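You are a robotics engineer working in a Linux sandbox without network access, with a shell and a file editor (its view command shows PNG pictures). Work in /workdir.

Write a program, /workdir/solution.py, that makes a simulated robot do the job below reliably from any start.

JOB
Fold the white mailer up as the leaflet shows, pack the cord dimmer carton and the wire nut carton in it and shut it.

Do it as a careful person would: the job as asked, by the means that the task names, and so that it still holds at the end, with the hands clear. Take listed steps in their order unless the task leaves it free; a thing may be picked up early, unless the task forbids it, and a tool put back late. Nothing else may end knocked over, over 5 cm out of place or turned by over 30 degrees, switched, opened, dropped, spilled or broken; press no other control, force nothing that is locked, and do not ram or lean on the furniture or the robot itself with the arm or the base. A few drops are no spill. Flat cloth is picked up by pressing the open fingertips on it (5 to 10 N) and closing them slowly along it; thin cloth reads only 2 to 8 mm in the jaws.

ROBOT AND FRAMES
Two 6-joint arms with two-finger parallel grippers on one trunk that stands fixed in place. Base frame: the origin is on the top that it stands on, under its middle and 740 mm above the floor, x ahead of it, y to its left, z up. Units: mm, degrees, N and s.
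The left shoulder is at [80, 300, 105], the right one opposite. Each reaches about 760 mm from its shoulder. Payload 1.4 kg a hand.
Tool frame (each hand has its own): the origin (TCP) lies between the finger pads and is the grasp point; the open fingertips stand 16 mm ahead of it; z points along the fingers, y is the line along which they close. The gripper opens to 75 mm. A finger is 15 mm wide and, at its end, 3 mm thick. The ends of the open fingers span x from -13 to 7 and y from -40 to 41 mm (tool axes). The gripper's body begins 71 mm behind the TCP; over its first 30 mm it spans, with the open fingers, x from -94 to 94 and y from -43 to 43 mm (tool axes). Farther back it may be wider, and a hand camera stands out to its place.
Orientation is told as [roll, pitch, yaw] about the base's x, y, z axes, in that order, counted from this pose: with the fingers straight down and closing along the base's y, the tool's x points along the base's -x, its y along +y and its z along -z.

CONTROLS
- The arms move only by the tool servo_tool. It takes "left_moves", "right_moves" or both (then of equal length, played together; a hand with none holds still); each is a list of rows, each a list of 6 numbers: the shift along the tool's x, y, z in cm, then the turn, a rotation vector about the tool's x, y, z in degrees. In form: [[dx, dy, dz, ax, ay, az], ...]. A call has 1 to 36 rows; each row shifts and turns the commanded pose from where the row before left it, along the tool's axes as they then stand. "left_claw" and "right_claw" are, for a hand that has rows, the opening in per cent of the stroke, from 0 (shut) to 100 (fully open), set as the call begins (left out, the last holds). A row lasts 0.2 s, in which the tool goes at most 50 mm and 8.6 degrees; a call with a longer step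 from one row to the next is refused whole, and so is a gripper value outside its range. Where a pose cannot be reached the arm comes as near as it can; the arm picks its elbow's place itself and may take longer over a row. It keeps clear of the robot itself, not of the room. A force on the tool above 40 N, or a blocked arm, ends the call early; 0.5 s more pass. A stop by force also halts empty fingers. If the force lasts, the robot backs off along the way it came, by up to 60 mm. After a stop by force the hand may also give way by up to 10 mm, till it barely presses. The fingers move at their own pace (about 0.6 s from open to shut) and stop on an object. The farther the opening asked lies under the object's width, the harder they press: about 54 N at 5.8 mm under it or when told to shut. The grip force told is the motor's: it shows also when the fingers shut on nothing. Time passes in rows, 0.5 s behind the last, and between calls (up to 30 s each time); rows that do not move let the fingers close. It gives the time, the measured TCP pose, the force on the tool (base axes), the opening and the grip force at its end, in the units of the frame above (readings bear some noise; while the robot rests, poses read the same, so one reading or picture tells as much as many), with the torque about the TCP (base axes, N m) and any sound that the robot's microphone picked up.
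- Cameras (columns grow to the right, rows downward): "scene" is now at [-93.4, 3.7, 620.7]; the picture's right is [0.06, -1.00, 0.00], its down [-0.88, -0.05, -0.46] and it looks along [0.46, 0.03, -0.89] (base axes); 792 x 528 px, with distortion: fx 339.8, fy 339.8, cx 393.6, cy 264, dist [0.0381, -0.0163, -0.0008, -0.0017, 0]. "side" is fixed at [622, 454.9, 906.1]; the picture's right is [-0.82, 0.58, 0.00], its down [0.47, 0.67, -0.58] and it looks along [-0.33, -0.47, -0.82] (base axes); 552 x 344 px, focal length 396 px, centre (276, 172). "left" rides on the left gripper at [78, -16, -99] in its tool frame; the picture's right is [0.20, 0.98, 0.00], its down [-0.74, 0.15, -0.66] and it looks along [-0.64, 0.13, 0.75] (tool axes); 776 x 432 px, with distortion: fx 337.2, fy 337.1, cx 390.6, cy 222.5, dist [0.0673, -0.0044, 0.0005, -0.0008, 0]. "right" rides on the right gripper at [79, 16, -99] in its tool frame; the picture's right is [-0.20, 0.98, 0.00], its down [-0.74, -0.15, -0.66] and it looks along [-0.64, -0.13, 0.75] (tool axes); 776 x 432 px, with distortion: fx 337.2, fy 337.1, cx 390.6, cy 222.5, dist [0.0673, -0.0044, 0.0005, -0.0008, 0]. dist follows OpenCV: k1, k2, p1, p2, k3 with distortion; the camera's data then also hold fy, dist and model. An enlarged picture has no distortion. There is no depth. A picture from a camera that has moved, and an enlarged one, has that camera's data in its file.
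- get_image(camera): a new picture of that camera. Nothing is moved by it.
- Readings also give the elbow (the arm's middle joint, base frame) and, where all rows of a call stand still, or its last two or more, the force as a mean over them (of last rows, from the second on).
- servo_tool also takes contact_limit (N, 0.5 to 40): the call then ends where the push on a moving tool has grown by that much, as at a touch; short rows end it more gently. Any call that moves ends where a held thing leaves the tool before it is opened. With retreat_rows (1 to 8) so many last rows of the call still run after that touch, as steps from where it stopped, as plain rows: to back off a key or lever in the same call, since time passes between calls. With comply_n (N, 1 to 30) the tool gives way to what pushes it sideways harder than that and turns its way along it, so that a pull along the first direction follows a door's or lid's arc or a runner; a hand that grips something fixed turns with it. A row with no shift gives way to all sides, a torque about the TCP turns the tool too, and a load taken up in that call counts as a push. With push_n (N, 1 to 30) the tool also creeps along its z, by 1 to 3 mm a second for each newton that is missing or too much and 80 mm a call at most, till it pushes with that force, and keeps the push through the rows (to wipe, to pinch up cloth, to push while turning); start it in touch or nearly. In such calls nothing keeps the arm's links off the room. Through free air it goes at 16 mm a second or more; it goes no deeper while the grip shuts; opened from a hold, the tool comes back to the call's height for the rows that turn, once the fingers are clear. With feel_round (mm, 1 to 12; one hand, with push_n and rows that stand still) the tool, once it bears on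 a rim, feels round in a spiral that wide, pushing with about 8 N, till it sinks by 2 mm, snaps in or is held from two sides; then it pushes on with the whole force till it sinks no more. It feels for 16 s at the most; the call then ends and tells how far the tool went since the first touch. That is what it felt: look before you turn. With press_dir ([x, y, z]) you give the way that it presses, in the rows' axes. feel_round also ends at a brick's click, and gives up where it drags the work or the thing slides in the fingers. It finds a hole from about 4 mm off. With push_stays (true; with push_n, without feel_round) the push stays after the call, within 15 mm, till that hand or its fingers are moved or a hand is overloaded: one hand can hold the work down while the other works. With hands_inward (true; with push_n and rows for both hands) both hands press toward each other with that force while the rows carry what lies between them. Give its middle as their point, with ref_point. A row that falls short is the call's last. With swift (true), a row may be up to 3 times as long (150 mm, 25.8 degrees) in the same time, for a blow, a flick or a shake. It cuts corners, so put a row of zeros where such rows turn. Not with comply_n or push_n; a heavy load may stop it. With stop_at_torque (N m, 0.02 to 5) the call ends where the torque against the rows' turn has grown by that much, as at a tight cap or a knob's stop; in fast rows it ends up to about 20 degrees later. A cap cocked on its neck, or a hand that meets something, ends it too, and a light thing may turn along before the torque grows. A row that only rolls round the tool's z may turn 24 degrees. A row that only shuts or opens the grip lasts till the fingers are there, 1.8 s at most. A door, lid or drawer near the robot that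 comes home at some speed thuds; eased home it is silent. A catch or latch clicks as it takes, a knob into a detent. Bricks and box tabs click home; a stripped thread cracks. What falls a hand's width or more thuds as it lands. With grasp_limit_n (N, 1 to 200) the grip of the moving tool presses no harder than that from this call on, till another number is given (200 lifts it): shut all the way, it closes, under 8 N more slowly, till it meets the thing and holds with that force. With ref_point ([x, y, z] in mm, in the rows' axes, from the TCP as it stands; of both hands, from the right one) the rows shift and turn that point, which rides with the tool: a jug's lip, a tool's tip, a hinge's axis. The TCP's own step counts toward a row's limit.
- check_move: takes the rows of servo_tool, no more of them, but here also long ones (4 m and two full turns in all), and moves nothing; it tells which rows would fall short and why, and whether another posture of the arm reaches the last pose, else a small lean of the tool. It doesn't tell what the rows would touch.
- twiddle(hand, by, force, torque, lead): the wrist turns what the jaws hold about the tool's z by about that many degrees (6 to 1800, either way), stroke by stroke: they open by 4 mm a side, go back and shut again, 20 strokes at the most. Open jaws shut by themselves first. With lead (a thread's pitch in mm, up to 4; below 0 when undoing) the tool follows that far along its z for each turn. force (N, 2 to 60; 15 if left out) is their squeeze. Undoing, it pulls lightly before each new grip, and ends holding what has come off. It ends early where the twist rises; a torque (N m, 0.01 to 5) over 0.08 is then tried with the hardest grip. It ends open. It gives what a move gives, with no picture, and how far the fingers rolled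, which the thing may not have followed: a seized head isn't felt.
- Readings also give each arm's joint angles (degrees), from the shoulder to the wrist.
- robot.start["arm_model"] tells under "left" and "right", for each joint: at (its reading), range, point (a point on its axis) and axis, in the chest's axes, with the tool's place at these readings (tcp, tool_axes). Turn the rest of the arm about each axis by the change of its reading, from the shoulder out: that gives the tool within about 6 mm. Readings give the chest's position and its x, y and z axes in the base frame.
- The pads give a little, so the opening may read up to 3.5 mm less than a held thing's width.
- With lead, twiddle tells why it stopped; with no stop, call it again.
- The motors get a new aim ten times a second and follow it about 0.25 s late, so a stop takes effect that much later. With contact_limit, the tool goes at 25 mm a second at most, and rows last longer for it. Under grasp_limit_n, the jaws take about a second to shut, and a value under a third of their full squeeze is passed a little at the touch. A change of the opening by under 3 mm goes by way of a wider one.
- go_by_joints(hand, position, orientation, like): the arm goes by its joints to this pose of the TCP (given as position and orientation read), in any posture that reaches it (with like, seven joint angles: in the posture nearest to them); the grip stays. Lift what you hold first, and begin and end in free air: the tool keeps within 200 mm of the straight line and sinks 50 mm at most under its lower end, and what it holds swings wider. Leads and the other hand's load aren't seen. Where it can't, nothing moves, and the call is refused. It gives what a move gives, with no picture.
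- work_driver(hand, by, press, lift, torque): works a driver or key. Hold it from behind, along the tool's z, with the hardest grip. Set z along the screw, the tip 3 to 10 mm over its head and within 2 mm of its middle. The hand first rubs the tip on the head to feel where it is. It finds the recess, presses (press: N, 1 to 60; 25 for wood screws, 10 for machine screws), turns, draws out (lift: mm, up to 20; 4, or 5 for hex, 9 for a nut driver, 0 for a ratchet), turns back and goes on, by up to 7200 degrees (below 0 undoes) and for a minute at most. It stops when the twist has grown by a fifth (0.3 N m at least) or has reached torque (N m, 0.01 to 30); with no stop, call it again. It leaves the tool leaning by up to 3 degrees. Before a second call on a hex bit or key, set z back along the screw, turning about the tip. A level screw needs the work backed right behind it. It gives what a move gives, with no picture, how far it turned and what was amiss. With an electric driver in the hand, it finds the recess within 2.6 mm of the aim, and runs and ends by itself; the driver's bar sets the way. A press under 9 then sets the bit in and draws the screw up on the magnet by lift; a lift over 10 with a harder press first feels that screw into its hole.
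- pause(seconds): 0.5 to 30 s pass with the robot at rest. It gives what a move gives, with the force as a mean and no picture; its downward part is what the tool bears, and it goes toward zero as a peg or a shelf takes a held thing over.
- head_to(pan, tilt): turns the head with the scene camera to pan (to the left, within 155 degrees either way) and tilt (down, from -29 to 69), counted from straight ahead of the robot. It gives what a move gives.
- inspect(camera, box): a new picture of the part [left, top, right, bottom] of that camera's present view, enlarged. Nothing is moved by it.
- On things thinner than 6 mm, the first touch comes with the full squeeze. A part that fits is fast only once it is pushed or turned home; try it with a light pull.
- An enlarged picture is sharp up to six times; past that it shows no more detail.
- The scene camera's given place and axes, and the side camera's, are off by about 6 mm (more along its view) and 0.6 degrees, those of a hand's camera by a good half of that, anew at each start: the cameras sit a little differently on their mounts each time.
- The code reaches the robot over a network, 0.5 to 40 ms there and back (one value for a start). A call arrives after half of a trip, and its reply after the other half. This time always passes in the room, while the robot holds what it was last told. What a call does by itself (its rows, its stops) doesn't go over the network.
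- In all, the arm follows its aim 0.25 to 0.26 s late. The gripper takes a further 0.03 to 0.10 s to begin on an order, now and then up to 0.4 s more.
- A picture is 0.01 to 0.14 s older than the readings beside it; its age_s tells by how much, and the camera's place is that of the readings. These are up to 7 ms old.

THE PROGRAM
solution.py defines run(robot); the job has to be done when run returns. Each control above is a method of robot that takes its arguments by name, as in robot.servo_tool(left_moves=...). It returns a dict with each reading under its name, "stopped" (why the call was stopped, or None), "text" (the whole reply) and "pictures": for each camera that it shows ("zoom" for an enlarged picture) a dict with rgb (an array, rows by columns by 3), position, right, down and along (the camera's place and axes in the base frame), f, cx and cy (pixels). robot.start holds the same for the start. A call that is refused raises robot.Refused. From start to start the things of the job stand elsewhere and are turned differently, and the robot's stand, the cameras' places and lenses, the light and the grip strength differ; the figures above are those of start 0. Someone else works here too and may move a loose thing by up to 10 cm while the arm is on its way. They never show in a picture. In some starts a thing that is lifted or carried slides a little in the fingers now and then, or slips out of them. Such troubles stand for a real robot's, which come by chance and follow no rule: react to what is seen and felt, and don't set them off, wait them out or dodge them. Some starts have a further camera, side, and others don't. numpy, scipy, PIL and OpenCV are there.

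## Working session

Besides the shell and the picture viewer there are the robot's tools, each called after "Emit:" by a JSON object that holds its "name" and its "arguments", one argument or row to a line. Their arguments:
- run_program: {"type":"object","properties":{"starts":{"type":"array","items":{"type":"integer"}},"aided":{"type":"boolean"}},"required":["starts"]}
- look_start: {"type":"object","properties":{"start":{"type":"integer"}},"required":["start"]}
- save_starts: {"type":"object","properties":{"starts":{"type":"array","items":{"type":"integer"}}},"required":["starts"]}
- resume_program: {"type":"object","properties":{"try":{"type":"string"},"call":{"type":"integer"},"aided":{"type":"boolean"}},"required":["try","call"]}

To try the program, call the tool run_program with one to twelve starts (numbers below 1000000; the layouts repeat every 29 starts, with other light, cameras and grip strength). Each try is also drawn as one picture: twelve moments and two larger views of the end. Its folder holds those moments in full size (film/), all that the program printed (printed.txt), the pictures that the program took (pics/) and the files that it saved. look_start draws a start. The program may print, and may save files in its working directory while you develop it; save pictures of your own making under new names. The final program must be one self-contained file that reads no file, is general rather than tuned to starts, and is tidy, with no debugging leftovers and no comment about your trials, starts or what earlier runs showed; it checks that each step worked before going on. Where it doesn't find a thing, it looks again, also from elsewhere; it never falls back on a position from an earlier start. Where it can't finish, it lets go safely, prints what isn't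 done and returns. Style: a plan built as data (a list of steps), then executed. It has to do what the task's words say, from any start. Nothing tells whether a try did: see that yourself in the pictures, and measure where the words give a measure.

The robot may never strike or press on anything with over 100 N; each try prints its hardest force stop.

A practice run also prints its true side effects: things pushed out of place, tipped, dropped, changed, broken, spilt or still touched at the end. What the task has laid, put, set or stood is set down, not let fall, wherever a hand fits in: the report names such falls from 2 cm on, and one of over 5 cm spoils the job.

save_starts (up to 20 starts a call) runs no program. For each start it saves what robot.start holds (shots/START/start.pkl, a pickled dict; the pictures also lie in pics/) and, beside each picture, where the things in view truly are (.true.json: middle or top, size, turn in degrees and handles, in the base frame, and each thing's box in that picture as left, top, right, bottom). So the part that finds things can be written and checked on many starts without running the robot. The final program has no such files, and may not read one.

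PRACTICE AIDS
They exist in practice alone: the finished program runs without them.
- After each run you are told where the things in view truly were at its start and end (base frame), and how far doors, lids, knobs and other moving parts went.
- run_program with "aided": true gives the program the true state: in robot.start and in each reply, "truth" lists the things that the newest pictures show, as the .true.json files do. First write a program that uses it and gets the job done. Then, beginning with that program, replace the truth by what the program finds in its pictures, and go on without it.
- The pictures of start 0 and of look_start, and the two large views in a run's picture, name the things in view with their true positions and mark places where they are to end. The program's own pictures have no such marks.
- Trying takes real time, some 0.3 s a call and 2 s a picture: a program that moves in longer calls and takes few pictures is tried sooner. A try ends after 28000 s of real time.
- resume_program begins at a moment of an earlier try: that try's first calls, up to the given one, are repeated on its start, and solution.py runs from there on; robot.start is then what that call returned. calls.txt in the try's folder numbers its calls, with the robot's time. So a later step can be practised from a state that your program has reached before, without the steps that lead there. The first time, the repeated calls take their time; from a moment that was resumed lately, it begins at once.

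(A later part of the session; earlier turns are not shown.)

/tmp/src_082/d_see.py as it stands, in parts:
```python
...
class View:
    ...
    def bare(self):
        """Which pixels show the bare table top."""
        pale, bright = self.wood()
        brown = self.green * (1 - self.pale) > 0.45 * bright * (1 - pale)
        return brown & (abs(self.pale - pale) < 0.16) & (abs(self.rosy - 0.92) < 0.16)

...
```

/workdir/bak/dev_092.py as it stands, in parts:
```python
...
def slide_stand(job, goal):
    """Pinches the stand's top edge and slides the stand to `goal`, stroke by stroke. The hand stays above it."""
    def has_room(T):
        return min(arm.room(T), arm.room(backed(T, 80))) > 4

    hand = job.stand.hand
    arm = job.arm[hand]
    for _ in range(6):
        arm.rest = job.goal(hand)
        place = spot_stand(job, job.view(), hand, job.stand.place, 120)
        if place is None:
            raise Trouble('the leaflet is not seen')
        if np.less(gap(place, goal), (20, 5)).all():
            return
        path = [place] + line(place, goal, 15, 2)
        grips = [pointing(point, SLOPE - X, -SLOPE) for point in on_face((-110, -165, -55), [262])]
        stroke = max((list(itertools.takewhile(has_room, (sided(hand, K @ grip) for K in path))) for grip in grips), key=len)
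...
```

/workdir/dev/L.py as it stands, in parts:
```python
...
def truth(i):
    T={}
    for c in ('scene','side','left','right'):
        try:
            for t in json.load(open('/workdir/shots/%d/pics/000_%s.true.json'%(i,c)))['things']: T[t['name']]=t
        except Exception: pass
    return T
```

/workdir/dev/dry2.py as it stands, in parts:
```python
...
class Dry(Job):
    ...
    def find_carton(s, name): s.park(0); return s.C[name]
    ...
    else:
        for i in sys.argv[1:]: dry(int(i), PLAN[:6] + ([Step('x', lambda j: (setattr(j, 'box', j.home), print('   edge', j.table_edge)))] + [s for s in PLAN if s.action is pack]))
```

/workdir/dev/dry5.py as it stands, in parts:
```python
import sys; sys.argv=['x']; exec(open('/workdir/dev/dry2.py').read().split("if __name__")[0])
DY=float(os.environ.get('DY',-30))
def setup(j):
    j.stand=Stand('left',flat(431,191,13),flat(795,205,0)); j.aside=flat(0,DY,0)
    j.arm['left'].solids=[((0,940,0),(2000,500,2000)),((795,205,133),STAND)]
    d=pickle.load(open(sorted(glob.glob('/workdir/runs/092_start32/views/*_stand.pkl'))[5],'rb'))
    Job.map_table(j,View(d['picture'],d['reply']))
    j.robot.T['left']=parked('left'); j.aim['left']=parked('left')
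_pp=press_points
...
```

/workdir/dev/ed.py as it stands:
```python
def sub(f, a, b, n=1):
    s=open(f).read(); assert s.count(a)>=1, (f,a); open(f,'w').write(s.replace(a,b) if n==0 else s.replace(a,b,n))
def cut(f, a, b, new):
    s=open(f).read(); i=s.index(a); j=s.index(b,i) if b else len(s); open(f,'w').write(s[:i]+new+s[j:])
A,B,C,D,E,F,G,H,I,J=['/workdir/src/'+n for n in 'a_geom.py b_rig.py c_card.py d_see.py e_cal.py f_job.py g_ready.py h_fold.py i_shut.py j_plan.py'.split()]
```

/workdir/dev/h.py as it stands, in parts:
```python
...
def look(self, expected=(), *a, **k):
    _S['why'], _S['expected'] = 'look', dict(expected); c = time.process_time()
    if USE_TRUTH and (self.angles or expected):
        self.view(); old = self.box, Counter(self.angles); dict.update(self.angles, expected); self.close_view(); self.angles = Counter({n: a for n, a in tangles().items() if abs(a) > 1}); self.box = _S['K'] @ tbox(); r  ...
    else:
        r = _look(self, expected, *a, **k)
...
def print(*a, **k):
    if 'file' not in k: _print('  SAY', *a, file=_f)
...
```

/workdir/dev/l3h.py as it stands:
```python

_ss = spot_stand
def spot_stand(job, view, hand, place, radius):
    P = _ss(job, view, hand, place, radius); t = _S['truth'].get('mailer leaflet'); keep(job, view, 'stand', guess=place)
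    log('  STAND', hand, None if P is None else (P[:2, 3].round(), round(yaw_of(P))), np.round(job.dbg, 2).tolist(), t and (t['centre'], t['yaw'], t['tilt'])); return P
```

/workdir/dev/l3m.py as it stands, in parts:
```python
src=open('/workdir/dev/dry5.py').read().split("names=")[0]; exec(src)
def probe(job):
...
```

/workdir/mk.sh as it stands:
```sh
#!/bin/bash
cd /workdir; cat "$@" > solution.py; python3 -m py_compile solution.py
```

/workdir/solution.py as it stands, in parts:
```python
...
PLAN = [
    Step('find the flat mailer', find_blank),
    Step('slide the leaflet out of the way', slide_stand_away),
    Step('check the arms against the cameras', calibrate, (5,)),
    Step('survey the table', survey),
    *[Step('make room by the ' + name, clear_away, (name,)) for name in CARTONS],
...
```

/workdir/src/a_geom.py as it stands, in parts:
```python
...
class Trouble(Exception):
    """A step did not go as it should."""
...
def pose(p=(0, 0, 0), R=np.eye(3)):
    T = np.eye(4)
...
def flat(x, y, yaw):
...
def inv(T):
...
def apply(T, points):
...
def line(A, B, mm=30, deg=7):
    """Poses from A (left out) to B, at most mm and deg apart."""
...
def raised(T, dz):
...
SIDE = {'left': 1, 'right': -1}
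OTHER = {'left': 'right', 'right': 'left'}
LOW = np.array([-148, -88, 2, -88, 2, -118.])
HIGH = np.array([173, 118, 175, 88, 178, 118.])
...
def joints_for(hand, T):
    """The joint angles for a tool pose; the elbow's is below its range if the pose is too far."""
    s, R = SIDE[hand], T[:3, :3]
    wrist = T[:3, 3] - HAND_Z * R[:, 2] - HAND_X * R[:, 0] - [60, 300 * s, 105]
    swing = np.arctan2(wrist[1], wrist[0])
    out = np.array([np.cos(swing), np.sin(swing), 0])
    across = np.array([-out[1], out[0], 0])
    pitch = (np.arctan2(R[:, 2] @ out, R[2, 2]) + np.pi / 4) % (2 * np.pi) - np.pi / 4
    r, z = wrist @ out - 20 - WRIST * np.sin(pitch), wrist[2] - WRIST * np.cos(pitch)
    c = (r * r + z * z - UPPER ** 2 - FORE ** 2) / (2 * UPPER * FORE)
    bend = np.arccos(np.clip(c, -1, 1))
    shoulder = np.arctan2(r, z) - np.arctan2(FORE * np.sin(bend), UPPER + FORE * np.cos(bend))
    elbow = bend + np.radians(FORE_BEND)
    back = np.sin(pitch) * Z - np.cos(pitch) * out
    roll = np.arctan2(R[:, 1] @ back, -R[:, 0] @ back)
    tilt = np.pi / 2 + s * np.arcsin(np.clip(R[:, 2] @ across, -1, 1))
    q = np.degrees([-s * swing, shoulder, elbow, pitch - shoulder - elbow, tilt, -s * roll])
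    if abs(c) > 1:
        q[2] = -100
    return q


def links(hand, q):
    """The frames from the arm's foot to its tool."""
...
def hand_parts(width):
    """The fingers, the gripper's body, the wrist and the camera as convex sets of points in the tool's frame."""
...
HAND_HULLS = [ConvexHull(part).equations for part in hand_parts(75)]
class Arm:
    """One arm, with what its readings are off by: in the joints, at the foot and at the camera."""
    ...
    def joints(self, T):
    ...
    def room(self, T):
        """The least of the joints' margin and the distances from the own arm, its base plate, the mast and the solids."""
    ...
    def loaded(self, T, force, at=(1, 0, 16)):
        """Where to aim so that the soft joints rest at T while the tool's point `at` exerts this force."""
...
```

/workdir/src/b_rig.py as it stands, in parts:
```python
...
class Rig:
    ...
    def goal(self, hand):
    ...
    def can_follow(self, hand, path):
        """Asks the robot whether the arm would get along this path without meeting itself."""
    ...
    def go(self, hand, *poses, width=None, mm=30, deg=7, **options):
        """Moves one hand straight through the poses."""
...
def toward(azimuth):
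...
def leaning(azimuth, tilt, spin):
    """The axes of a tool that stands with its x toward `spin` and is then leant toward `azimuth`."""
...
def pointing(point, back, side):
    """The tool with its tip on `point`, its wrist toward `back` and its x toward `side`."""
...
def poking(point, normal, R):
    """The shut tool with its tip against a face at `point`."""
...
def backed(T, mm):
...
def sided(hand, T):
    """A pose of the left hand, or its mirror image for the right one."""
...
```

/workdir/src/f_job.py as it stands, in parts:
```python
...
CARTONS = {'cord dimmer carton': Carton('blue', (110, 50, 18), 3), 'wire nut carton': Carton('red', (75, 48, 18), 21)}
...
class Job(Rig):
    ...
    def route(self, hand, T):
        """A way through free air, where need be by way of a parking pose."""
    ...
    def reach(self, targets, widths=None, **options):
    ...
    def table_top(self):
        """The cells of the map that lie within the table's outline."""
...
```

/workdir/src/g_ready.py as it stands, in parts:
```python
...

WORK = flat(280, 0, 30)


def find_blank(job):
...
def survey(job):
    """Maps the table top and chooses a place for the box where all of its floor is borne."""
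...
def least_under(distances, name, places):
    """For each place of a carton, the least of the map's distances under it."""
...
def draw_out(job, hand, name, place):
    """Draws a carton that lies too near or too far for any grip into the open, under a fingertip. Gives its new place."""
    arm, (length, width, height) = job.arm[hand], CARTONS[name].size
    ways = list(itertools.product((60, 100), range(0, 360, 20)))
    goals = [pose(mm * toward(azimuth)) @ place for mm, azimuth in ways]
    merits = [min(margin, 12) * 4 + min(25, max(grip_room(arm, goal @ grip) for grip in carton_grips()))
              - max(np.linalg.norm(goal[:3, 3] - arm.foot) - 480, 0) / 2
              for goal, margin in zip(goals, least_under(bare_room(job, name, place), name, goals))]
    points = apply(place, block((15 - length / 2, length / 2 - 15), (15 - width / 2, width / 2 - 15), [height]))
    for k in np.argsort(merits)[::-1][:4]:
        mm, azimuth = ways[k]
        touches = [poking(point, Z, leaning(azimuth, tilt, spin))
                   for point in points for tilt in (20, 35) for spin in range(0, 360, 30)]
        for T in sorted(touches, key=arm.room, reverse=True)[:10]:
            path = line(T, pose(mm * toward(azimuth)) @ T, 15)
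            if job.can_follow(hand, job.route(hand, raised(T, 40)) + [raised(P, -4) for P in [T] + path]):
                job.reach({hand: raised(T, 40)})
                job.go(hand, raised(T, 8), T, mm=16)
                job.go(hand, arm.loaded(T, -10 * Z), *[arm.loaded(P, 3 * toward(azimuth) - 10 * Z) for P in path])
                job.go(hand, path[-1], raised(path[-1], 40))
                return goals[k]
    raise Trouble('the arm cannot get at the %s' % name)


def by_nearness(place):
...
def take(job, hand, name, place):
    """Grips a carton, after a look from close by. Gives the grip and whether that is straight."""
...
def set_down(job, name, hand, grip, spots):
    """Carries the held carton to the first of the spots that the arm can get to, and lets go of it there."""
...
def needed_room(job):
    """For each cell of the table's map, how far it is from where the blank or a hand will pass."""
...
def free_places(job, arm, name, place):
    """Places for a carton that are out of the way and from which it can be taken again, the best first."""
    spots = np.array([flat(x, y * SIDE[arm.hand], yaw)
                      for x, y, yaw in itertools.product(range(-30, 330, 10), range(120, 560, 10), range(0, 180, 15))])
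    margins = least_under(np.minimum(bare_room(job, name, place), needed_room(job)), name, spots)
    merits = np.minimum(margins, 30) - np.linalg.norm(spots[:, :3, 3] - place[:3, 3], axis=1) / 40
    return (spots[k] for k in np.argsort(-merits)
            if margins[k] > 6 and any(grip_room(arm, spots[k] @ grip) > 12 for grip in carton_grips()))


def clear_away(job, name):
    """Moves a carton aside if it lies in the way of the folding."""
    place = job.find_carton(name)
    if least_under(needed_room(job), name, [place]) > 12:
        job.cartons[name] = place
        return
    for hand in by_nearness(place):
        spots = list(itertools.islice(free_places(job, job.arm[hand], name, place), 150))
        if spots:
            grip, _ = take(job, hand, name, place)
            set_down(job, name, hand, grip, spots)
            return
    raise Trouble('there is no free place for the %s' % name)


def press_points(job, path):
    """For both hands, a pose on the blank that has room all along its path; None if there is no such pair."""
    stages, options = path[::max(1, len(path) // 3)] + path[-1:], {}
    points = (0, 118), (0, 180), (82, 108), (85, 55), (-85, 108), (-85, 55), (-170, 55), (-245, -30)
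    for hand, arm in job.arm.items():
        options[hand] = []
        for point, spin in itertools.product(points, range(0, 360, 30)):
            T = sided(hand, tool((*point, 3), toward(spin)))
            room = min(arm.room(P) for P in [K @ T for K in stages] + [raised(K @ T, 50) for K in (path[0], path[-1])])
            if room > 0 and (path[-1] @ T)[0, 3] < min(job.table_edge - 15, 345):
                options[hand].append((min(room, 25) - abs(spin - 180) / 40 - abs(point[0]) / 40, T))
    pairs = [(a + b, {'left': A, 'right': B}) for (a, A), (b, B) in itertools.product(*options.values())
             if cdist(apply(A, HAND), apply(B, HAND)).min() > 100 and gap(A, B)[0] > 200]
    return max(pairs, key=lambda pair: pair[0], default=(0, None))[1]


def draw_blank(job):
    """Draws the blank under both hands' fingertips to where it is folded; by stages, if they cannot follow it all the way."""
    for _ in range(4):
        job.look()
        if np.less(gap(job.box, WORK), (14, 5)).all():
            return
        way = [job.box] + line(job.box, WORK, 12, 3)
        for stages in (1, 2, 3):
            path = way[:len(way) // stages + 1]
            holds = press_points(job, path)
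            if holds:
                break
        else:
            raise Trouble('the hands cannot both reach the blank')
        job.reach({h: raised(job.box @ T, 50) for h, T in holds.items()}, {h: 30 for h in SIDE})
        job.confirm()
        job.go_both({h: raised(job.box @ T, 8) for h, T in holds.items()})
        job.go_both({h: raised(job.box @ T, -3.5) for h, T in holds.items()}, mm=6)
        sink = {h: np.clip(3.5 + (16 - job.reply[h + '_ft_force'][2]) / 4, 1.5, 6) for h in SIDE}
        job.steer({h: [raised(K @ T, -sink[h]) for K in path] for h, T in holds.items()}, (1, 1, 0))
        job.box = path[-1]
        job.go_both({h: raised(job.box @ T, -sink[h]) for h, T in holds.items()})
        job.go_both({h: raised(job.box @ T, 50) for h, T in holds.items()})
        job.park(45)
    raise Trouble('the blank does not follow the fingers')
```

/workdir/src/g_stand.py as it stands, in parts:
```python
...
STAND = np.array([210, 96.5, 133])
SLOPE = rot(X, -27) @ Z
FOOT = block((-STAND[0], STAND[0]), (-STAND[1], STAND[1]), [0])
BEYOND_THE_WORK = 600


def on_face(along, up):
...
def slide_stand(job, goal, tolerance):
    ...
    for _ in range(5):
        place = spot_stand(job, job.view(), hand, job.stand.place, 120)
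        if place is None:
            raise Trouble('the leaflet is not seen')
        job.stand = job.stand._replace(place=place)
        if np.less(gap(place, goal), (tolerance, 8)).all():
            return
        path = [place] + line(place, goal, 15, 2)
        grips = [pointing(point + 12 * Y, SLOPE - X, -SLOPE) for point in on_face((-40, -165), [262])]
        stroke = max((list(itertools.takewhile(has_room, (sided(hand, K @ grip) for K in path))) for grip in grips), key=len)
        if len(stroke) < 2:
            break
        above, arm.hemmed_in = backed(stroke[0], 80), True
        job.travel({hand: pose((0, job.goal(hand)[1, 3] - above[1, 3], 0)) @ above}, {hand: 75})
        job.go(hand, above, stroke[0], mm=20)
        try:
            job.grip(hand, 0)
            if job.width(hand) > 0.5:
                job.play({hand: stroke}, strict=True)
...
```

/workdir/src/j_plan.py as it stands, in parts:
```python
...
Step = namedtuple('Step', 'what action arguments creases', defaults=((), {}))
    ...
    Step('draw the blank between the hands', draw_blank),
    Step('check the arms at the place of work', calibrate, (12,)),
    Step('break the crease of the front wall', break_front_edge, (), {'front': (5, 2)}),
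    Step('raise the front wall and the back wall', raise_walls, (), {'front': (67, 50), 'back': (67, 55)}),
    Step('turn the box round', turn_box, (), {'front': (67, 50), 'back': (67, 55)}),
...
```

```bash
cd /workdir && cat > /tmp/e6.py <<'E'
exec(open('/workdir/dev/ed.py').read())
S='/workdir/src/g_stand.py'
sub(A,"LOW = np.array([-148, -88, 2, -88, 2, -118.])","LOW = np.array([-148, -88, 30, -88, 2, -118.])")
sub(A,"""    q = np.degrees([-s * swing, shoulder, elbow, pitch - shoulder - elbow, tilt, -s * roll])
    if abs(c) > 1:
        q[2] = -100
    return q
""","""    return np.degrees([-s * swing, shoulder, elbow, pitch - shoulder - elbow, tilt, -s * roll])
""")
cut(G,"        touches = [poking(","    raise Trouble('the arm cannot get at","""        touches = [poking(point, Z, leaning(azimuth, tilt, spin))
                   for point in points for tilt in (20, 35, 50) for spin in range(0, 360, 30)]
        for T in sorted((T for T in touches if apply(T, shut)[:, 2].min() > height - 1), key=arm.room, reverse=True)[:10]:
            path = line(T, pose(mm * toward(azimuth)) @ T, 15)
            if job.can_follow(hand, job.route(hand, raised(T, 40)) + [raised(P, -4) for P in [T] + path]):
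                job.reach({hand: raised(T, 40)})
                job.go(hand, raised(T, 8), T, mm=16)
                job.go(hand, arm.loaded(T, -10 * Z), *[arm.loaded(P, 3 * toward(azimuth) - 10 * Z) for P in path])
                job.go(hand, path[-1], raised(path[-1], 40))
                return goals[k]
""")
sub(G,"    arm, (length, width, height) = job.arm[hand], CARTONS[name].size\n","    arm, (length, width, height), shut = job.arm[hand], CARTONS[name].size, np.vstack(hand_parts(0))\n")
sub(G,"""              - max(np.linalg.norm(goal[:3, 3] - arm.foot) - 480, 0) / 2
""","""              - max(np.linalg.norm(goal[:3, 3] - arm.foot) - EASY_REACH, 0) / 2
""")
sub(G,"WORK = flat(280, 0, 30)\n","WORK = flat(280, 0, 30)\nEASY_REACH = 500\n")
sub(G,"""    spots = np.array([flat(x, y * SIDE[arm.hand], yaw)
                      for x, y, yaw in itertools.product(range(-30, 330, 10), range(120, 560, 10), range(0, 180, 15))])
""","""    ahead = range(-30, int(np.clip(job.table_edge - 100, 330, EASY_REACH)), 10)
    spots = np.array([flat(x, y * SIDE[arm.hand], yaw) for x, y, yaw in itertools.product(ahead, range(120, 560, 10), range(0, 180, 15))])
""")
cut(G,"def clear_away(","def press_points",'''def put_aside(job, name, place):
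    for hand in by_nearness(place):
        spots = list(itertools.islice(free_places(job, job.arm[hand], name, place), 150))
        if spots:
            grip, _ = take(job, hand, name, place)
            set_down(job, name, hand, grip, spots)
            return
    raise Trouble('there is no free place for the %s' % name)


def clear_away(job, name):
    """Moves a carton aside if it lies in the way of the folding."""
    place = job.find_carton(name)
    if least_under(needed_room(job), name, [place]) > 12:
        job.cartons[name] = place
    else:
        put_aside(job, name, place)


def bring_near(job, name):
    """Fetches a carton that lies far out, before the box hides it."""
    place = job.find_carton(name)
    if np.linalg.norm(place[:3, 3] - job.arm[by_nearness(place)[0]].foot) < EASY_REACH:
        job.cartons[name] = place
    else:
        survey(job)
        put_aside(job, name, place)


''')
sub(G,"    for _ in range(4):\n        job.look()","    for _ in range(6):\n        job.look()")
sub(J,"""    Step('check the arms at the place of work', calibrate, (12,)),
""","""    Step('check the arms at the place of work', calibrate, (12,)),
    *[Step('bring the %s within reach' % name, bring_near, (name,)) for name in CARTONS],
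""")
E
python3 /tmp/e6.py
cat > dev/l3o.py <<'E'
exec(open('/workdir/dev/L.py').read())
arm=Arm('left'); arm.solids=[((0,950,0),(2000,500,2000))]
face=np.insert(on_face(np.linspace(-210,210,85),np.linspace(0,297,60)),3,1,axis=1).T
own,away=flat(431,191,13),flat(800,230,0)
def ok(T): return min(arm.room(T),arm.room(backed(T,80)),backed(T,80)[0,3]-270)>4
for u in (-165,-140,-110,-80,-40):
  for k in (.3,.6,1,1.6):
    g=pointing(on_face([u],[262])[0],SLOPE-k*X,-SLOPE)
    c=[round((H@inv(g)@face).max(0).min()) for H in HAND_HULLS[2:]]
    P=[own]+line(own,away,15,2); G=[K@pose(12*Y)@g for K in P]
    print(u,k,'clear',c,''.join('#' if ok(T) else '.' for T in G),'elbow y',[int(links('left',arm.joints(backed(G[0],b)))[2][1,3]) for b in (0,80)],'wrist',links('left',arm.joints(backed(G[0],80)))[3][:2,3].round())
E
python3 dev/l3o.py; python3 - <<'E'
exec(open('/workdir/dev/L.py').read())
for i in range(29):
    T=truth(i); print(i,[int(min(np.hypot(T[n]['centre'][0]-60,T[n]['centre'][1]-s*300) for s in (1,-1))) for n in CARTONS if n in T],end='; ')
E
```

```text
-165 0.3 clear [32, 60, 64] .......................... elbow y [314, 301] wrist [172. 298.]
-165 0.6 clear [25, 53, 61] .....############......... elbow y [342, 336] wrist [ 97. 289.]
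-165 1 clear [21, 49, 61] ......###################. elbow y [392, 436] wrist [ 66. 290.]
-165 1.6 clear [21, 49, 64] .......################### elbow y [441, 422] wrist [ 50. 213.]
-140 0.3 clear [32, 57, 52] .......................... elbow y [307, 299] wrist [197. 302.]
-140 0.6 clear [22, 47, 43] ...#############.......... elbow y [328, 319] wrist [120. 289.]
-140 1 clear [12, 35, 39] ....###################... elbow y [367, 402] wrist [ 72. 290.]
-140 1.6 clear [1, 28, 40] .....##################### elbow y [415, 452] wrist [ 69. 258.]
-110 0.3 clear [32, 57, 36] .......................... elbow y [302, 299] wrist [227. 308.]
-110 0.6 clear [22, 47, 22] .#############............ elbow y [316, 308] wrist [149. 292.]
-110 1 clear [12, 35, 14] ...##################..... elbow y [344, 363] wrist [ 92. 286.]
-110 1.6 clear [1, 24, 11] ...####################### elbow y [384, 444] wrist [ 73. 280.]
-80 0.3 clear [32, 57, 31] .......................... elbow y [300, 300] wrist [256. 314.]
-80 0.6 clear [22, 47, 7] #############............. elbow y [308, 302] wrist [179. 296.]
-80 1 clear [12, 35, -12] .###################...... elbow y [328, 337] wrist [117. 284.]
-80 1.6 clear [1, 24, -12] .#######################.. elbow y [359, 408] wrist [ 85. 280.]
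-40 0.3 clear [32, 57, 31] .......................... elbow y [299, 304] wrist [296. 322.]
-40 0.6 clear [22, 47, 7] ##########................ elbow y [302, 299] wrist [218. 303.]
-40 1 clear [12, 35, -20] #################......... elbow y [313, 316] wrist [154. 286.]
-40 1.6 clear [1, 24, -20] #####################..... elbow y [334, 365] wrist [113. 276.]
0 [147, 242]; 1 [229, 191]; 2 [352, 267]; 3 [694, 273]; 4 [285, 251]; 5 [211, 242]; 6 [342, 276]; 7 [144, 261]; 8 [262, 169]; 9 [225, 145]; 10 [231, 242]; 11 [207, 155]; 12 [352, 177]; 13 [202, 186]; 14 [324, 195]; 15 [242, 159]; 16 [164, 160]; 17 [241, 168]; 18 [295, 187]; 19 [189, 200]; 20 [273, 300]; 21 [233, 173]; 22 [181, 167]; 23 [293, 151]; 24 [251, 163]; 25 [325, 193]; 26 [252, 231]; 27 [364, 237]; 28 [334, 223]; 
```

```bash
cd /workdir && cat > /tmp/e7.py <<'E'
exec(open('/workdir/dev/ed.py').read())
S='/workdir/src/g_stand.py'
sub(S,"""        grips = [pointing(point + 12 * Y, SLOPE - X, -SLOPE) for point in on_face((-40, -165), [262])]
        stroke = max((list(itertools.takewhile(has_room, (sided(hand, K @ grip) for K in path))) for grip in grips), key=len)
""","""        stroke = max((list(itertools.takewhile(has_room, (sided(hand, K @ grip) for K in path))) for grip in EDGE_GRIPS), key=len)
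""")
sub(S,"BEYOND_THE_WORK = 600\n","""EDGE_GRIPS = [pointing((along, 12 - STAND[1], 0) + 262 * SLOPE, SLOPE - lean * X, -SLOPE) for along, lean in ((-60, 0.55), (-165, 1.6))]
BEYOND_THE_WORK = 590
""")
sub('/workdir/dev/dry5.py',"    j.robot.T['left']=","    j.bare0=j.bare.copy()\n    j.robot.T['left']=")
sub('/workdir/dev/dry5.py',"names=[","""_sv=survey
def survey(job):
    job.bare[(150-345//5):,(600+150)//5:(600+620)//5]|=job.table_top()[(150-345//5):,(600+150)//5:(600+620)//5]>0; _sv(job)
names=[""")
sub('/workdir/dev/dry2.py',"PLAN[:6] + ([","PLAN[:10] + ([")
E
python3 /tmp/e7.py; python3 dev/dry5.py 2>&1 | grep -v "cpu 0" | cut -c1-200
```

```text
layout 3 [ 398. -248.] -94 [array([ 732., -126.]), array([155., -43.])]
   put wire [190. 289.] 120
  make room by the wire nut carton                12 s  (cpu 12.3)
   press [280.  -0.] 30 None
   press [ 339. -124.] -32 None
   press [ 359. -165.] -53 {'left': (array([-244.,  -31.]), 120), 'right': (array([  83., -108.]), -180)}
   press [280.   0.] 30 {'left': (array([-170.,   54.]), 60), 'right': (array([   0., -117.]), -120)}
  draw the blank between the hands                35 s  (cpu 2.3)
   drawn [ 638. -160.]
   drawn [ 538. -160.]
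   put cord [ 490. -259.] -105
  bring the cord dimmer carton within reach       37 s  (cpu 9.9)
   margin 33.8 room -10 right 3 16 [ 40. -21. 135.  54.  90.  11.] raise_walls 93
   margin 2.3 room 2 left 7 19 [ 33.  31.  67.  86.  54. -55.] raise_walls 96
   margin 1.4 room 1 left 13 14 [ 32.  35.  59.  87.  57. -57.] raise_walls 101
   margin 1.9 room 2 left 8 9 [ 23.  40.  62.  86.  53. -64.] slide_box 116
   margin 1.9 room 2 left 0 3 [ 23.  40.  62.  86.  53. -64.] slide_box 119
   margin 2.4 room 2 left 23 24 [  42.  -17.  130.   46.   80. -116.] slide_box 116
   margin 2.4 room 2 left 0 3 [  42.  -17.  130.   46.   80. -116.] slide_box 119
pack the cord dimmer carton: there is no free place for the cord dimmer carton; trying again
  pack the cord dimmer carton                     16 s  (cpu 1.1)
raise the front wall and the back wall     elbow 384 motor 243 hand 406
turn the box round                         elbow 374 motor 243 hand 406
roll the left side wall in                 elbow 357 motor 367 hand 406
crease the wings of the lid                elbow 373 motor 243 hand 406
```

```bash
cd /workdir && cat > /tmp/e8.py <<'E'
exec(open('/workdir/dev/ed.py').read())
sub(G,"""    ahead = range(-30, int(np.clip(job.table_edge - 100, 330, EASY_REACH)), 10)
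    spots = np.array([flat(x, y * SIDE[arm.hand], yaw) for x, y, yaw in itertools.product(ahead, range(120, 560, 10), range(0, 180, 15))])
""","""    grid = itertools.product(range(-30, 460, 10), range(120, 560, 10), range(0, 180, 15))
    spots = np.array([flat(x, y * SIDE[arm.hand], yaw) for x, y, yaw in grid if x < 330 or y > 300 and x < job.table_edge - 100])
""")
E
python3 /tmp/e8.py; python3 dev/dry5.py 2>&1 | grep -v "cpu 0\|margin" | cut -c1-200; (python3 dev/dry2.py 0 1 2 4 5 6 7 8 9 10 11 12 13 14 > /tmp/dA.txt 2>&1; python3 dev/dry2.py 15 16 17 18 19 20 21 22 23 24 25 26 27 28 > /tmp/dB.txt 2>&1) &
sleep 1
```

```text
layout 3 [ 398. -248.] -94 [array([ 732., -126.]), array([155., -43.])]
   put wire [190. 289.] 120
  make room by the wire nut carton                12 s  (cpu 12.9)
   press [280.  -0.] 30 None
   press [ 339. -124.] -32 None
   press [ 359. -165.] -53 {'left': (array([-244.,  -31.]), 120), 'right': (array([  83., -108.]), -180)}
   press [280.   0.] 30 {'left': (array([-170.,   54.]), 60), 'right': (array([   0., -117.]), -120)}
  draw the blank between the hands                35 s  (cpu 2.3)
   drawn [ 638. -160.]
   drawn [ 538. -160.]
   put cord [ 441. -310.] 180
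  bring the cord dimmer carton within reach       35 s  (cpu 4.9)
   put cord [ 273. -266.] 90
   put cord [283. -29.] -90
raise the front wall and the back wall     elbow 384 motor 243 hand 406
turn the box round                         elbow 374 motor 243 hand 406
roll the left side wall in                 elbow 357 motor 367 hand 406
crease the wings of the lid                elbow 373 motor 243 hand 406
```

```bash
cd /workdir && cat > dev/stop.py <<'E'
PLAN[:] = PLAN[:3] + [PLAN[-1], Step('away again', slide_stand_away)] + PLAN[3:7] + PLAN[8:10]
E
./mk.sh src/*.py dev/h.py dev/l3h.py dev/stop.py; python3 -c "import ast;ast.parse(open('solution.py').read())"
```

```text
(no output)
```

Emit:
{"name": "run_program", "arguments": {
  "starts": [3,32,90],
  "aided": true
}}

```text
start 3: the program ran to its end; ended at 398 s after 264 calls; force stops 0; side effects: none; picture: runs/095_start3/film.png
truly, at the start (base frame, mm): white mailer middle [398.0, -248.0, 2.0], turned -4.0 degrees; cord dimmer carton middle [732.0, -126.0, 9.0], turned -37.0 degrees; white mailer inside top [398.0, -244.0, 3.0], turned -4.0 degrees; wire nut carton middle [155.0, -43.0, 9.0], turned 110.0 degrees; white mailer front wall middle [393.0, -330.0, 2.0], turned to 0.0 degrees (shut 90.0, open 0.0); mailer leaflet middle [431.0, 191.0, 133.0], turned 13.0 degrees; white mailer right front ear middle [500.0, -336.0, 2.0], turned to -0.0 degrees (shut 90.0, open 0.0); white mailer left front ear middle [286.0, -322.0, 2.0], turned to -0.0 degrees (shut 90.0, open 0.0); white mailer right outer wall middle [518.0, -255.0, 2.0], turned to -0.0 degrees (shut 90.0, open 0.0); white mailer back wall middle [404.0, -165.0, 2.0], turned to -0.0 degrees (shut 90.0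, open 0.0); white mailer left outer wall middle [278.0, -240.0, 2.0], turned to -0.0 degrees (shut 90.0, open 0.0); white mailer right wall top middle [553.0, -258.0, 2.0], turned to -0.0 degrees (shut 90.0, open 0.0); white mailer left wall top middle [244.0, -238.0, 2.0], turned to -0.0 degrees (shut 90.0, open 0.0); white mailer right back ear middle [511.0, -173.0, 2.0], turned to 0.0 degrees (shut 90.0, open 0.0); white mailer left back ear middle [296.0, -159.0, 2.0], turned to 0.0 degrees (shut 90.0, open 0.0); white mailer right inner wall middle [587.0, -260.0, 2.0], turned to -0.0 degrees (shut 90.0, open 0.0)
truly, at the end (base frame, mm): 
truly, parts that move: white mailer front wall turns from 90 (shut) to 0 (open) degrees: 0 at the start, 0 to 0.2 on the way, 0.2 at the end; white mailer right front ear turns from 90 (shut) to 0 (open) degrees: -0 at the start, -0 to 0.3 on the way, 0.3 at the end; white mailer left front ear turns from 90 (shut) to 0 (open) degrees: -0 at the start, -0 to 0.2 on the way, 0.2 at the end; white mailer right outer wall turns from 90 (shut) to 0 (open) degrees: -0 at the start, -0.1 to 0.1 on the way, 0 at the end; white mailer back wall turns from 90 (shut) to 0 (open) degrees: -0 at the start, -0.1 to -0 on the way, 0 at the end; white mailer left outer wall turns from 90 (shut) to 0 (open) degrees: -0 at the start, -0.1 to 0.2 on the way, 0 at the end; white mailer right wall top turns from 90 (shut) to 0 (open) degrees: -0 at the start, -0 to 0.6 on the way, 0.6 at the end; white mailer left wall top turns from 90 (shut) to 0 (open) degrees: -0 at the start, -0.5 to 0.2 on the way, 0.2 at the end
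bring the cord dimmer carton within reach: the cord dimmer carton is not in the fingers; trying again
bring the cord dimmer carton within reach: the cord dimmer carton is not in the fingers; trying again
The mailer is folded, packed and shut.

start 32: the program ran to its end; ended at 512 s after 341 calls; force stops 0; side effects: none; picture: runs/095_start32/film.png
truly, at the start (base frame, mm): white mailer middle [398.0, -248.0, 2.0], turned -4.0 degrees; cord dimmer carton middle [732.0, -126.0, 9.0], turned -37.0 degrees; white mailer inside top [398.0, -244.0, 3.0], turned -4.0 degrees; wire nut carton middle [155.0, -43.0, 9.0], turned 110.0 degrees; white mailer front wall middle [393.0, -330.0, 2.0], turned to 0.0 degrees (shut 90.0, open 0.0); mailer leaflet middle [431.0, 191.0, 133.0], turned 13.0 degrees; white mailer right front ear middle [500.0, -336.0, 2.0], turned to -0.0 degrees (shut 90.0, open 0.0); white mailer left front ear middle [286.0, -322.0, 2.0], turned to -0.0 degrees (shut 90.0, open 0.0); white mailer right outer wall middle [518.0, -255.0, 2.0], turned to -0.0 degrees (shut 90.0, open 0.0); white mailer back wall middle [404.0, -165.0, 2.0], turned to -0.0 degrees (shut 90.0, open 0.0); white mailer left outer wall middle [278.0, -240.0, 2.0], turned to -0.0 degrees (shut 90.0, open 0.0); white mailer right wall top middle [553.0, -258.0, 2.0], turned to -0.0 degrees (shut 90.0, open 0.0); white mailer left wall top middle [244.0, -238.0, 2.0], turned to -0.0 degrees (shut 90.0, open 0.0); white mailer right back ear middle [511.0, -173.0, 2.0], turned to 0.0 degrees (shut 90.0, open 0.0); white mailer left back ear middle [296.0, -159.0, 2.0], turned to 0.0 degrees (shut 90.0, open 0.0); white mailer right inner wall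 middle [587.0, -260.0, 2.0], turned to -0.0 degrees (shut 90.0, open 0.0)
truly, at the end (base frame, mm): white mailer middle [286.0, -7.0, 2.0], turned 117.0 degrees; cord dimmer carton middle [656.0, -210.0, 25.0], turned -38.0 degrees; white mailer inside top [282.0, -9.0, 3.0], turned 117.0 degrees; wire nut carton middle [20.0, 122.0, 9.0], turned 151.0 degrees; white mailer right inner wall middle [201.0, 162.0, 2.0], turned to 0.0 degrees (shut 90.0, open 0.0); white mailer left lid wing middle [184.0, -170.0, 2.0], turned to 0.4 degrees (shut 90.0, open 0.0); white mailer left back ear middle [262.0, -140.0, 2.0], turned to 0.3 degrees (shut 90.0, open 0.0); white mailer left inner wall middle [371.0, -175.0, 2.0], turned to 0.3 degrees (shut 90.0, open 0.0); white mailer right wall top middle [216.0, 131.0, 2.0], turned to -0.0 degrees (shut 90.0, open 0.0); white mailer left wall top middle [356.0, -145.0, 2.0], turned to 0.0 degrees (shut 90.0, open 0.0); white mailer right front ear middle [310.0, 126.0, 2.0], turned to 0.2 degrees (shut 90.0, open 0.0); white mailer left outer wall middle [340.0, -114.0, 2.0], turned to 0.0 degrees (shut 90.0, open 0.0); white mailer right outer wall middle [232.0, 100.0, 2.0], turned to -0.0 degrees (shut 90.0, open 0.0); white mailer lid middle [139.0, -81.0, 2.0], turned to 0.1 degrees (shut 90.0, open 0.0); white mailer back wall middle [212.0, -44.0, 2.0], turned to -0.0 degrees (shut 90.0, open 0.0); white mailer right back ear middle [165.0, 52.0, 2.0], turned to -0.0 degrees (shut 90.0, open 0.0)
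truly, parts that move: white mailer front wall turns from 90 (shut) to 0 (open) degrees: 0 at the start, 0 to 0.1 on the way, 0.1 at the end; white mailer right front ear turns from 90 (shut) to 0 (open) degrees: -0 at the start, -0 to 0.2 on the way, 0.2 at the end; white mailer left front ear turns from 90 (shut) to 0 (open) degrees: -0 at the start, -0 to 0.1 on the way, 0.1 at the end; white mailer right outer wall turns from 90 (shut) to 0 (open) degrees: -0 at the start, -0 to 0.1 on the way, -0 at the end; white mailer back wall turns from 90 (shut) to 0 (open) degrees: -0 at the start, -0.3 to -0 on the way, -0 at the end; white mailer left outer wall turns from 90 (shut) to 0 (open) degrees: -0 at the start, -0 to 0.1 on the way, 0 at the end; white mailer right wall top turns from 90 (shut) to 0 (open) degrees: -0 at the start, -0 to -0 on the way, -0 at the end; white mailer left wall top turns from 90 (shut) to 0 (open) degrees: -0 at the start, -0.6 to 0.1 on the way, 0 at the end
bring the cord dimmer carton within reach: the cord dimmer carton is gone; trying again
bring the cord dimmer carton within reach: the cord dimmer carton is not in the fingers; trying again
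bring the cord dimmer carton within reach: the cord dimmer carton is not in the fingers; trying again
bring the cord dimmer carton within reach: the cord dimmer carton is not in the fingers; trying again
Stopped: the cord dimmer carton is gone.
Not done: bring the cord dimmer carton within reach; bring the wire nut carton within reach.

start 90: the program ran to its end; ended at 102 s after 71 calls; force stops 0; side effects: none; picture: runs/095_start90/film.png
truly, at the start (base frame, mm): white mailer middle [398.0, -248.0, 2.0], turned -4.0 degrees; cord dimmer carton middle [732.0, -126.0, 9.0], turned -37.0 degrees; white mailer inside top [398.0, -244.0, 3.0], turned -4.0 degrees; wire nut carton middle [155.0, -43.0, 9.0], turned 110.0 degrees; white mailer front wall middle [393.0, -330.0, 2.0], turned to 0.0 degrees (shut 90.0, open 0.0); mailer leaflet middle [431.0, 191.0, 133.0], turned 13.0 degrees; white mailer right front ear middle [500.0, -336.0, 2.0], turned to -0.0 degrees (shut 90.0, open 0.0); white mailer left front ear middle [286.0, -322.0, 2.0], turned to -0.0 degrees (shut 90.0, open 0.0); white mailer right outer wall middle [518.0, -255.0, 2.0], turned to -0.0 degrees (shut 90.0, open 0.0); white mailer back wall middle [404.0, -165.0, 2.0], turned to -0.0 degrees (shut 90.0, open 0.0); white mailer left outer wall middle [278.0, -240.0, 2.0], turned to -0.0 degrees (shut 90.0, open 0.0); white mailer right wall top middle [553.0, -258.0, 2.0], turned to -0.0 degrees (shut 90.0, open 0.0); white mailer left wall top middle [244.0, -238.0, 2.0], turned to -0.0 degrees (shut 90.0, open 0.0); white mailer right back ear middle [511.0, -173.0, 2.0], turned to 0.0 degrees (shut 90.0, open 0.0); white mailer left back ear middle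 [296.0, -159.0, 2.0], turned to 0.0 degrees (shut 90.0, open 0.0); white mailer right inner wall middle [587.0, -260.0, 2.0], turned to -0.0 degrees (shut 90.0, open 0.0)
truly, at the end (base frame, mm): white mailer middle [398.0, -248.0, 2.0], turned -4.0 degrees; cord dimmer carton middle [732.0, -126.0, 9.0], turned -37.0 degrees; white mailer inside top [398.0, -244.0, 3.0], turned -4.0 degrees; wire nut carton middle [155.0, -43.0, 9.0], turned 110.0 degrees; white mailer left front ear middle [286.0, -322.0, 2.0], turned to -0.0 degrees (shut 90.0, open 0.0); white mailer left outer wall middle [278.0, -240.0, 2.0], turned to -0.0 degrees (shut 90.0, open 0.0); white mailer left wall top middle [244.0, -238.0, 2.0], turned to -0.0 degrees (shut 90.0, open 0.0); white mailer left inner wall middle [210.0, -235.0, 2.0], turned to -0.0 degrees (shut 90.0, open 0.0); white mailer front wall middle [393.0, -330.0, 2.0], turned to 0.0 degrees (shut 90.0, open 0.0); white mailer left back ear middle [296.0, -159.0, 2.0], turned to 0.0 degrees (shut 90.0, open 0.0); white mailer back wall middle [404.0, -165.0, 2.0], turned to -0.0 degrees (shut 90.0, open 0.0); white mailer left lid wing middle [309.0, -77.0, 2.0], turned to 0.0 degrees (shut 90.0, open 0.0); white mailer right front ear middle [500.0, -336.0, 2.0], turned to -0.0 degrees (shut 90.0, open 0.0); white mailer right outer wall middle [518.0, -255.0, 2.0], turned to -0.0 degrees (shut 90.0, open 0.0); white mailer lid middle [409.0, -84.0, 2.0], turned to -0.0 degrees (shut 90.0, open 0.0); white mailer right back ear middle [511.0, -173.0, 2.0], turned to 0.0 degrees (shut 90.0, open 0.0)
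truly, parts that move: white mailer front wall turns from 90 (shut) to 0 (open) degrees: 0 at the start, 0 to 0 on the way, 0 at the end; white mailer right front ear turns from 90 (shut) to 0 (open) degrees: -0 at the start, -0 to -0 on the way, -0 at the end; white mailer left front ear turns from 90 (shut) to 0 (open) degrees: -0 at the start, -0 to -0 on the way, -0 at the end; white mailer right outer wall turns from 90 (shut) to 0 (open) degrees: -0 at the start, -0 to -0 on the way, -0 at the end; white mailer back wall turns from 90 (shut) to 0 (open) degrees: -0 at the start, -0 to -0 on the way, -0 at the end; white mailer left outer wall turns from 90 (shut) to 0 (open) degrees: -0 at the start, -0 to -0 on the way, -0 at the end; white mailer right wall top turns from 90 (shut) to 0 (open) degrees: -0 at the start, -0 to -0 on the way, -0 at the end; white mailer left wall top turns from 90 (shut) to 0 (open) degrees: -0 at the start, -0 to -0 on the way, -0 at the end
put the leaflet back: the leaflet cannot be slid to its place; trying again
put the leaflet back: the leaflet cannot be slid to its place; trying again
put the leaflet back: the leaflet cannot be slid to its place; trying again
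put the leaflet back: the leaflet cannot be slid to its place; trying again
Stopped: the leaflet cannot be slid to its place.
Not done: put the leaflet back; away again; survey the table; make room by the cord dimmer carton; make room by the wire nut carton; draw the blank between the hands; bring the cord dimmer carton within reach; bring the wire nut carton within reach.
```

```bash
cd /workdir; for s in 3 32 90; do echo == $s; sed '/STEP 5 /,$d' runs/095_start$s/log.txt | grep -E "STEP|STAND|MOVED|TEXT|SAY|ELBOW" | grep -v "SAY Not" | sed 's/M(.*//; s/\[0\.[0-9]*, [01]\.[0-9]*\]//; s/array//g' | cut -c1-130 | head -24; done; grep -E "FAIL|trying" /tmp/dA.txt /tmp/dB.txt | sort | uniq -c | head; grep -c layout /tmp/dA.txt /tmp/dB.txt
```

```text
== 3
STEP 0 find the flat mailer t=0.0
STEP 1 slide the leaflet out of the way t=3.3
  STAND left (([419., 185.]), 13)  ([431.0, 191.0, 133.0], 13.0, 0)
  STAND left (([419., 185.]), 13)  ([431.0, 191.0, 133.0], 13.0, 0)
   MOVED mailer leaflet [432.0, 186.0, 135.0] [555.0, 194.0, 136.0] 7.0 2
  STAND left (([551., 197.]), 7)  ([556.0, 199.0, 133.0], 7.0, 0)
  STAND left (([809., 215.]), -2)  ([556.0, 199.0, 133.0], 7.0, 0)
STEP 2 check the arms against the cameras t=27.8
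STEP 3 put the leaflet back t=81.6
  STAND left (([797., 207.]), -2)  ([556.0, 199.0, 133.0], 7.0, 0)
   MOVED mailer leaflet [556.0, 199.0, 133.0] [800.0, 217.0, 133.0] -1.0 0
   MOVED mailer leaflet [800.0, 216.0, 134.0] [541.0, 202.0, 135.0] 9.0 2
  STAND left (([532., 197.]), 9)  ([540.0, 205.0, 133.0], 10.0, 0)
   MOVED mailer leaflet [540.0, 203.0, 134.0] [431.0, 194.0, 134.0] 15.0 1
  STAND left (([441., 214.]), 14)  ([430.0, 196.0, 133.0], 15.0, 0)
   MOVED mailer leaflet [428.0, 205.0, 133.0] [409.0, 184.0, 133.0] 15.0 0
  STAND left (([407., 178.]), 14)  ([409.0, 185.0, 133.0], 15.0, 0)
STEP 4 away again t=116.6
  STAND left (([407., 178.]), 14)  ([409.0, 185.0, 133.0], 15.0, 0)
   MOVED mailer leaflet [410.0, 183.0, 135.0] [536.0, 198.0, 134.0] 9.0 1
  STAND left (([527., 192.]), 9)  ([535.0, 200.0, 133.0], 9.0, 0)
   TEXT the left forearm leant on something, up to 55 N | hardest press of base, trunk or arm so far: 54 N | stopped in row 5 (lef
   TEXT hardest press of base, trunk or arm so far: 54 N
   TEXT hardest press of base, trunk or arm so far: 54 N
== 32
STEP 0 find the flat mailer t=0.0
STEP 1 slide the leaflet out of the way t=3.0
  STAND left (([418., 183.]), 14)  ([431.0, 191.0, 133.0], 13.0, 0)
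  STAND left (([418., 183.]), 14)  ([431.0, 191.0, 133.0], 13.0, 0)
   MOVED mailer leaflet [432.0, 185.0, 136.0] [574.0, 200.0, 137.0] 7.0 3
  STAND left (([558., 199.]), 7)  ([573.0, 206.0, 133.0], 7.0, 0)
  STAND left (([789., 213.]), -1)  ([573.0, 206.0, 133.0], 7.0, 0)
STEP 2 check the arms against the cameras t=28.4
STEP 3 put the leaflet back t=80.3
  STAND left (([800., 213.]), -1)  ([573.0, 206.0, 133.0], 7.0, 0)
   MOVED mailer leaflet [573.0, 206.0, 133.0] [808.0, 219.0, 133.0] -1.0 0
   MOVED mailer leaflet [808.0, 216.0, 134.0] [546.0, 199.0, 135.0] 10.0 1
  96.3 job.go(hand, backed(job.goal(hand), 80 l [-451 -137  270] lag[-1 -1 -1] F1 w75.0 ELBOW366 
  STAND left (([535., 195.]), 10)  ([545.0, 202.0, 133.0], 11.0, 0)
   MOVED mailer leaflet [545.0, 200.0, 135.0] [431.0, 190.0, 135.0] 15.0 1
  STAND left (([421., 186.]), 15)  ([430.0, 193.0, 133.0], 15.0, 0)
STEP 4 away again t=106.7
  STAND left (([421., 186.]), 15)  ([430.0, 193.0, 133.0], 15.0, 0)
   MOVED mailer leaflet [430.0, 190.0, 135.0] [543.0, 203.0, 136.0] 10.0 2
  STAND left (([522., 199.]), 9)  ([543.0, 208.0, 133.0], 10.0, 0)
   MOVED mailer leaflet [543.0, 205.0, 134.0] [557.0, 203.0, 135.0] 9.0 1
  STAND left (([547., 200.]), 9)  ([556.0, 206.0, 133.0], 9.0, 0)
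   MOVED mailer leaflet [557.0, 203.0, 135.0] [806.0, 226.0, 134.0] -1.0 1
  STAND left (([795., 223.]), -1)  ([807.0, 228.0, 133.0], -1.0, 0)
== 90
STEP 0 find the flat mailer t=0.0
STEP 1 slide the leaflet out of the way t=3.1
  STAND left (([408., 188.]), 14)  ([431.0, 191.0, 133.0], 13.0, 0)
  STAND left (([408., 188.]), 14)  ([431.0, 191.0, 133.0], 13.0, 0)
   MOVED mailer leaflet [431.0, 188.0, 135.0] [573.0, 200.0, 136.0] 7.0 2
  STAND left (([574., 221.]), 7)  ([572.0, 204.0, 133.0], 7.0, 0)
  STAND left (([766., 216.]), -2)  ([572.0, 204.0, 133.0], 7.0, 0)
STEP 2 check the arms against the cameras t=27.5
STEP 3 put the leaflet back t=80.9
  STAND left (([783., 210.]), -3)  ([572.0, 204.0, 133.0], 7.0, 0)
   MOVED mailer leaflet [572.0, 204.0, 133.0] [791.0, 216.0, 133.0] -3.0 0
   MOVED mailer leaflet [791.0, 217.0, 134.0] [548.0, 208.0, 137.0] 9.0 2
  STAND left (([540., 207.]), 9)  ([546.0, 211.0, 133.0], 9.0, 0)
  SAY put the leaflet back: the leaflet cannot be slid to its place; trying again
  STAND left (([540., 207.]), 9)  ([546.0, 211.0, 133.0], 9.0, 0)
  SAY put the leaflet back: the leaflet cannot be slid to its place; trying again
  STAND left (([540., 207.]), 9)  ([546.0, 211.0, 133.0], 9.0, 0)
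  SAY put the leaflet back: the leaflet cannot be slid to its place; trying again
  STAND left (([540., 207.]), 9)  ([546.0, 211.0, 133.0], 9.0, 0)
  SAY put the leaflet back: the leaflet cannot be slid to its place; trying again
  STAND left (([540., 207.]), 9)  ([546.0, 211.0, 133.0], 9.0, 0)
  SAY Stopped: the leaflet cannot be slid to its place.
     14 /tmp/dA.txt:   FAILED slide the leaflet out of the way AttributeError("'NoneType' object has no attribute 'card'")
     14 /tmp/dB.txt:   FAILED slide the leaflet out of the way AttributeError("'NoneType' object has no attribute 'card'")
/tmp/dA.txt:14
/tmp/dB.txt:14
```

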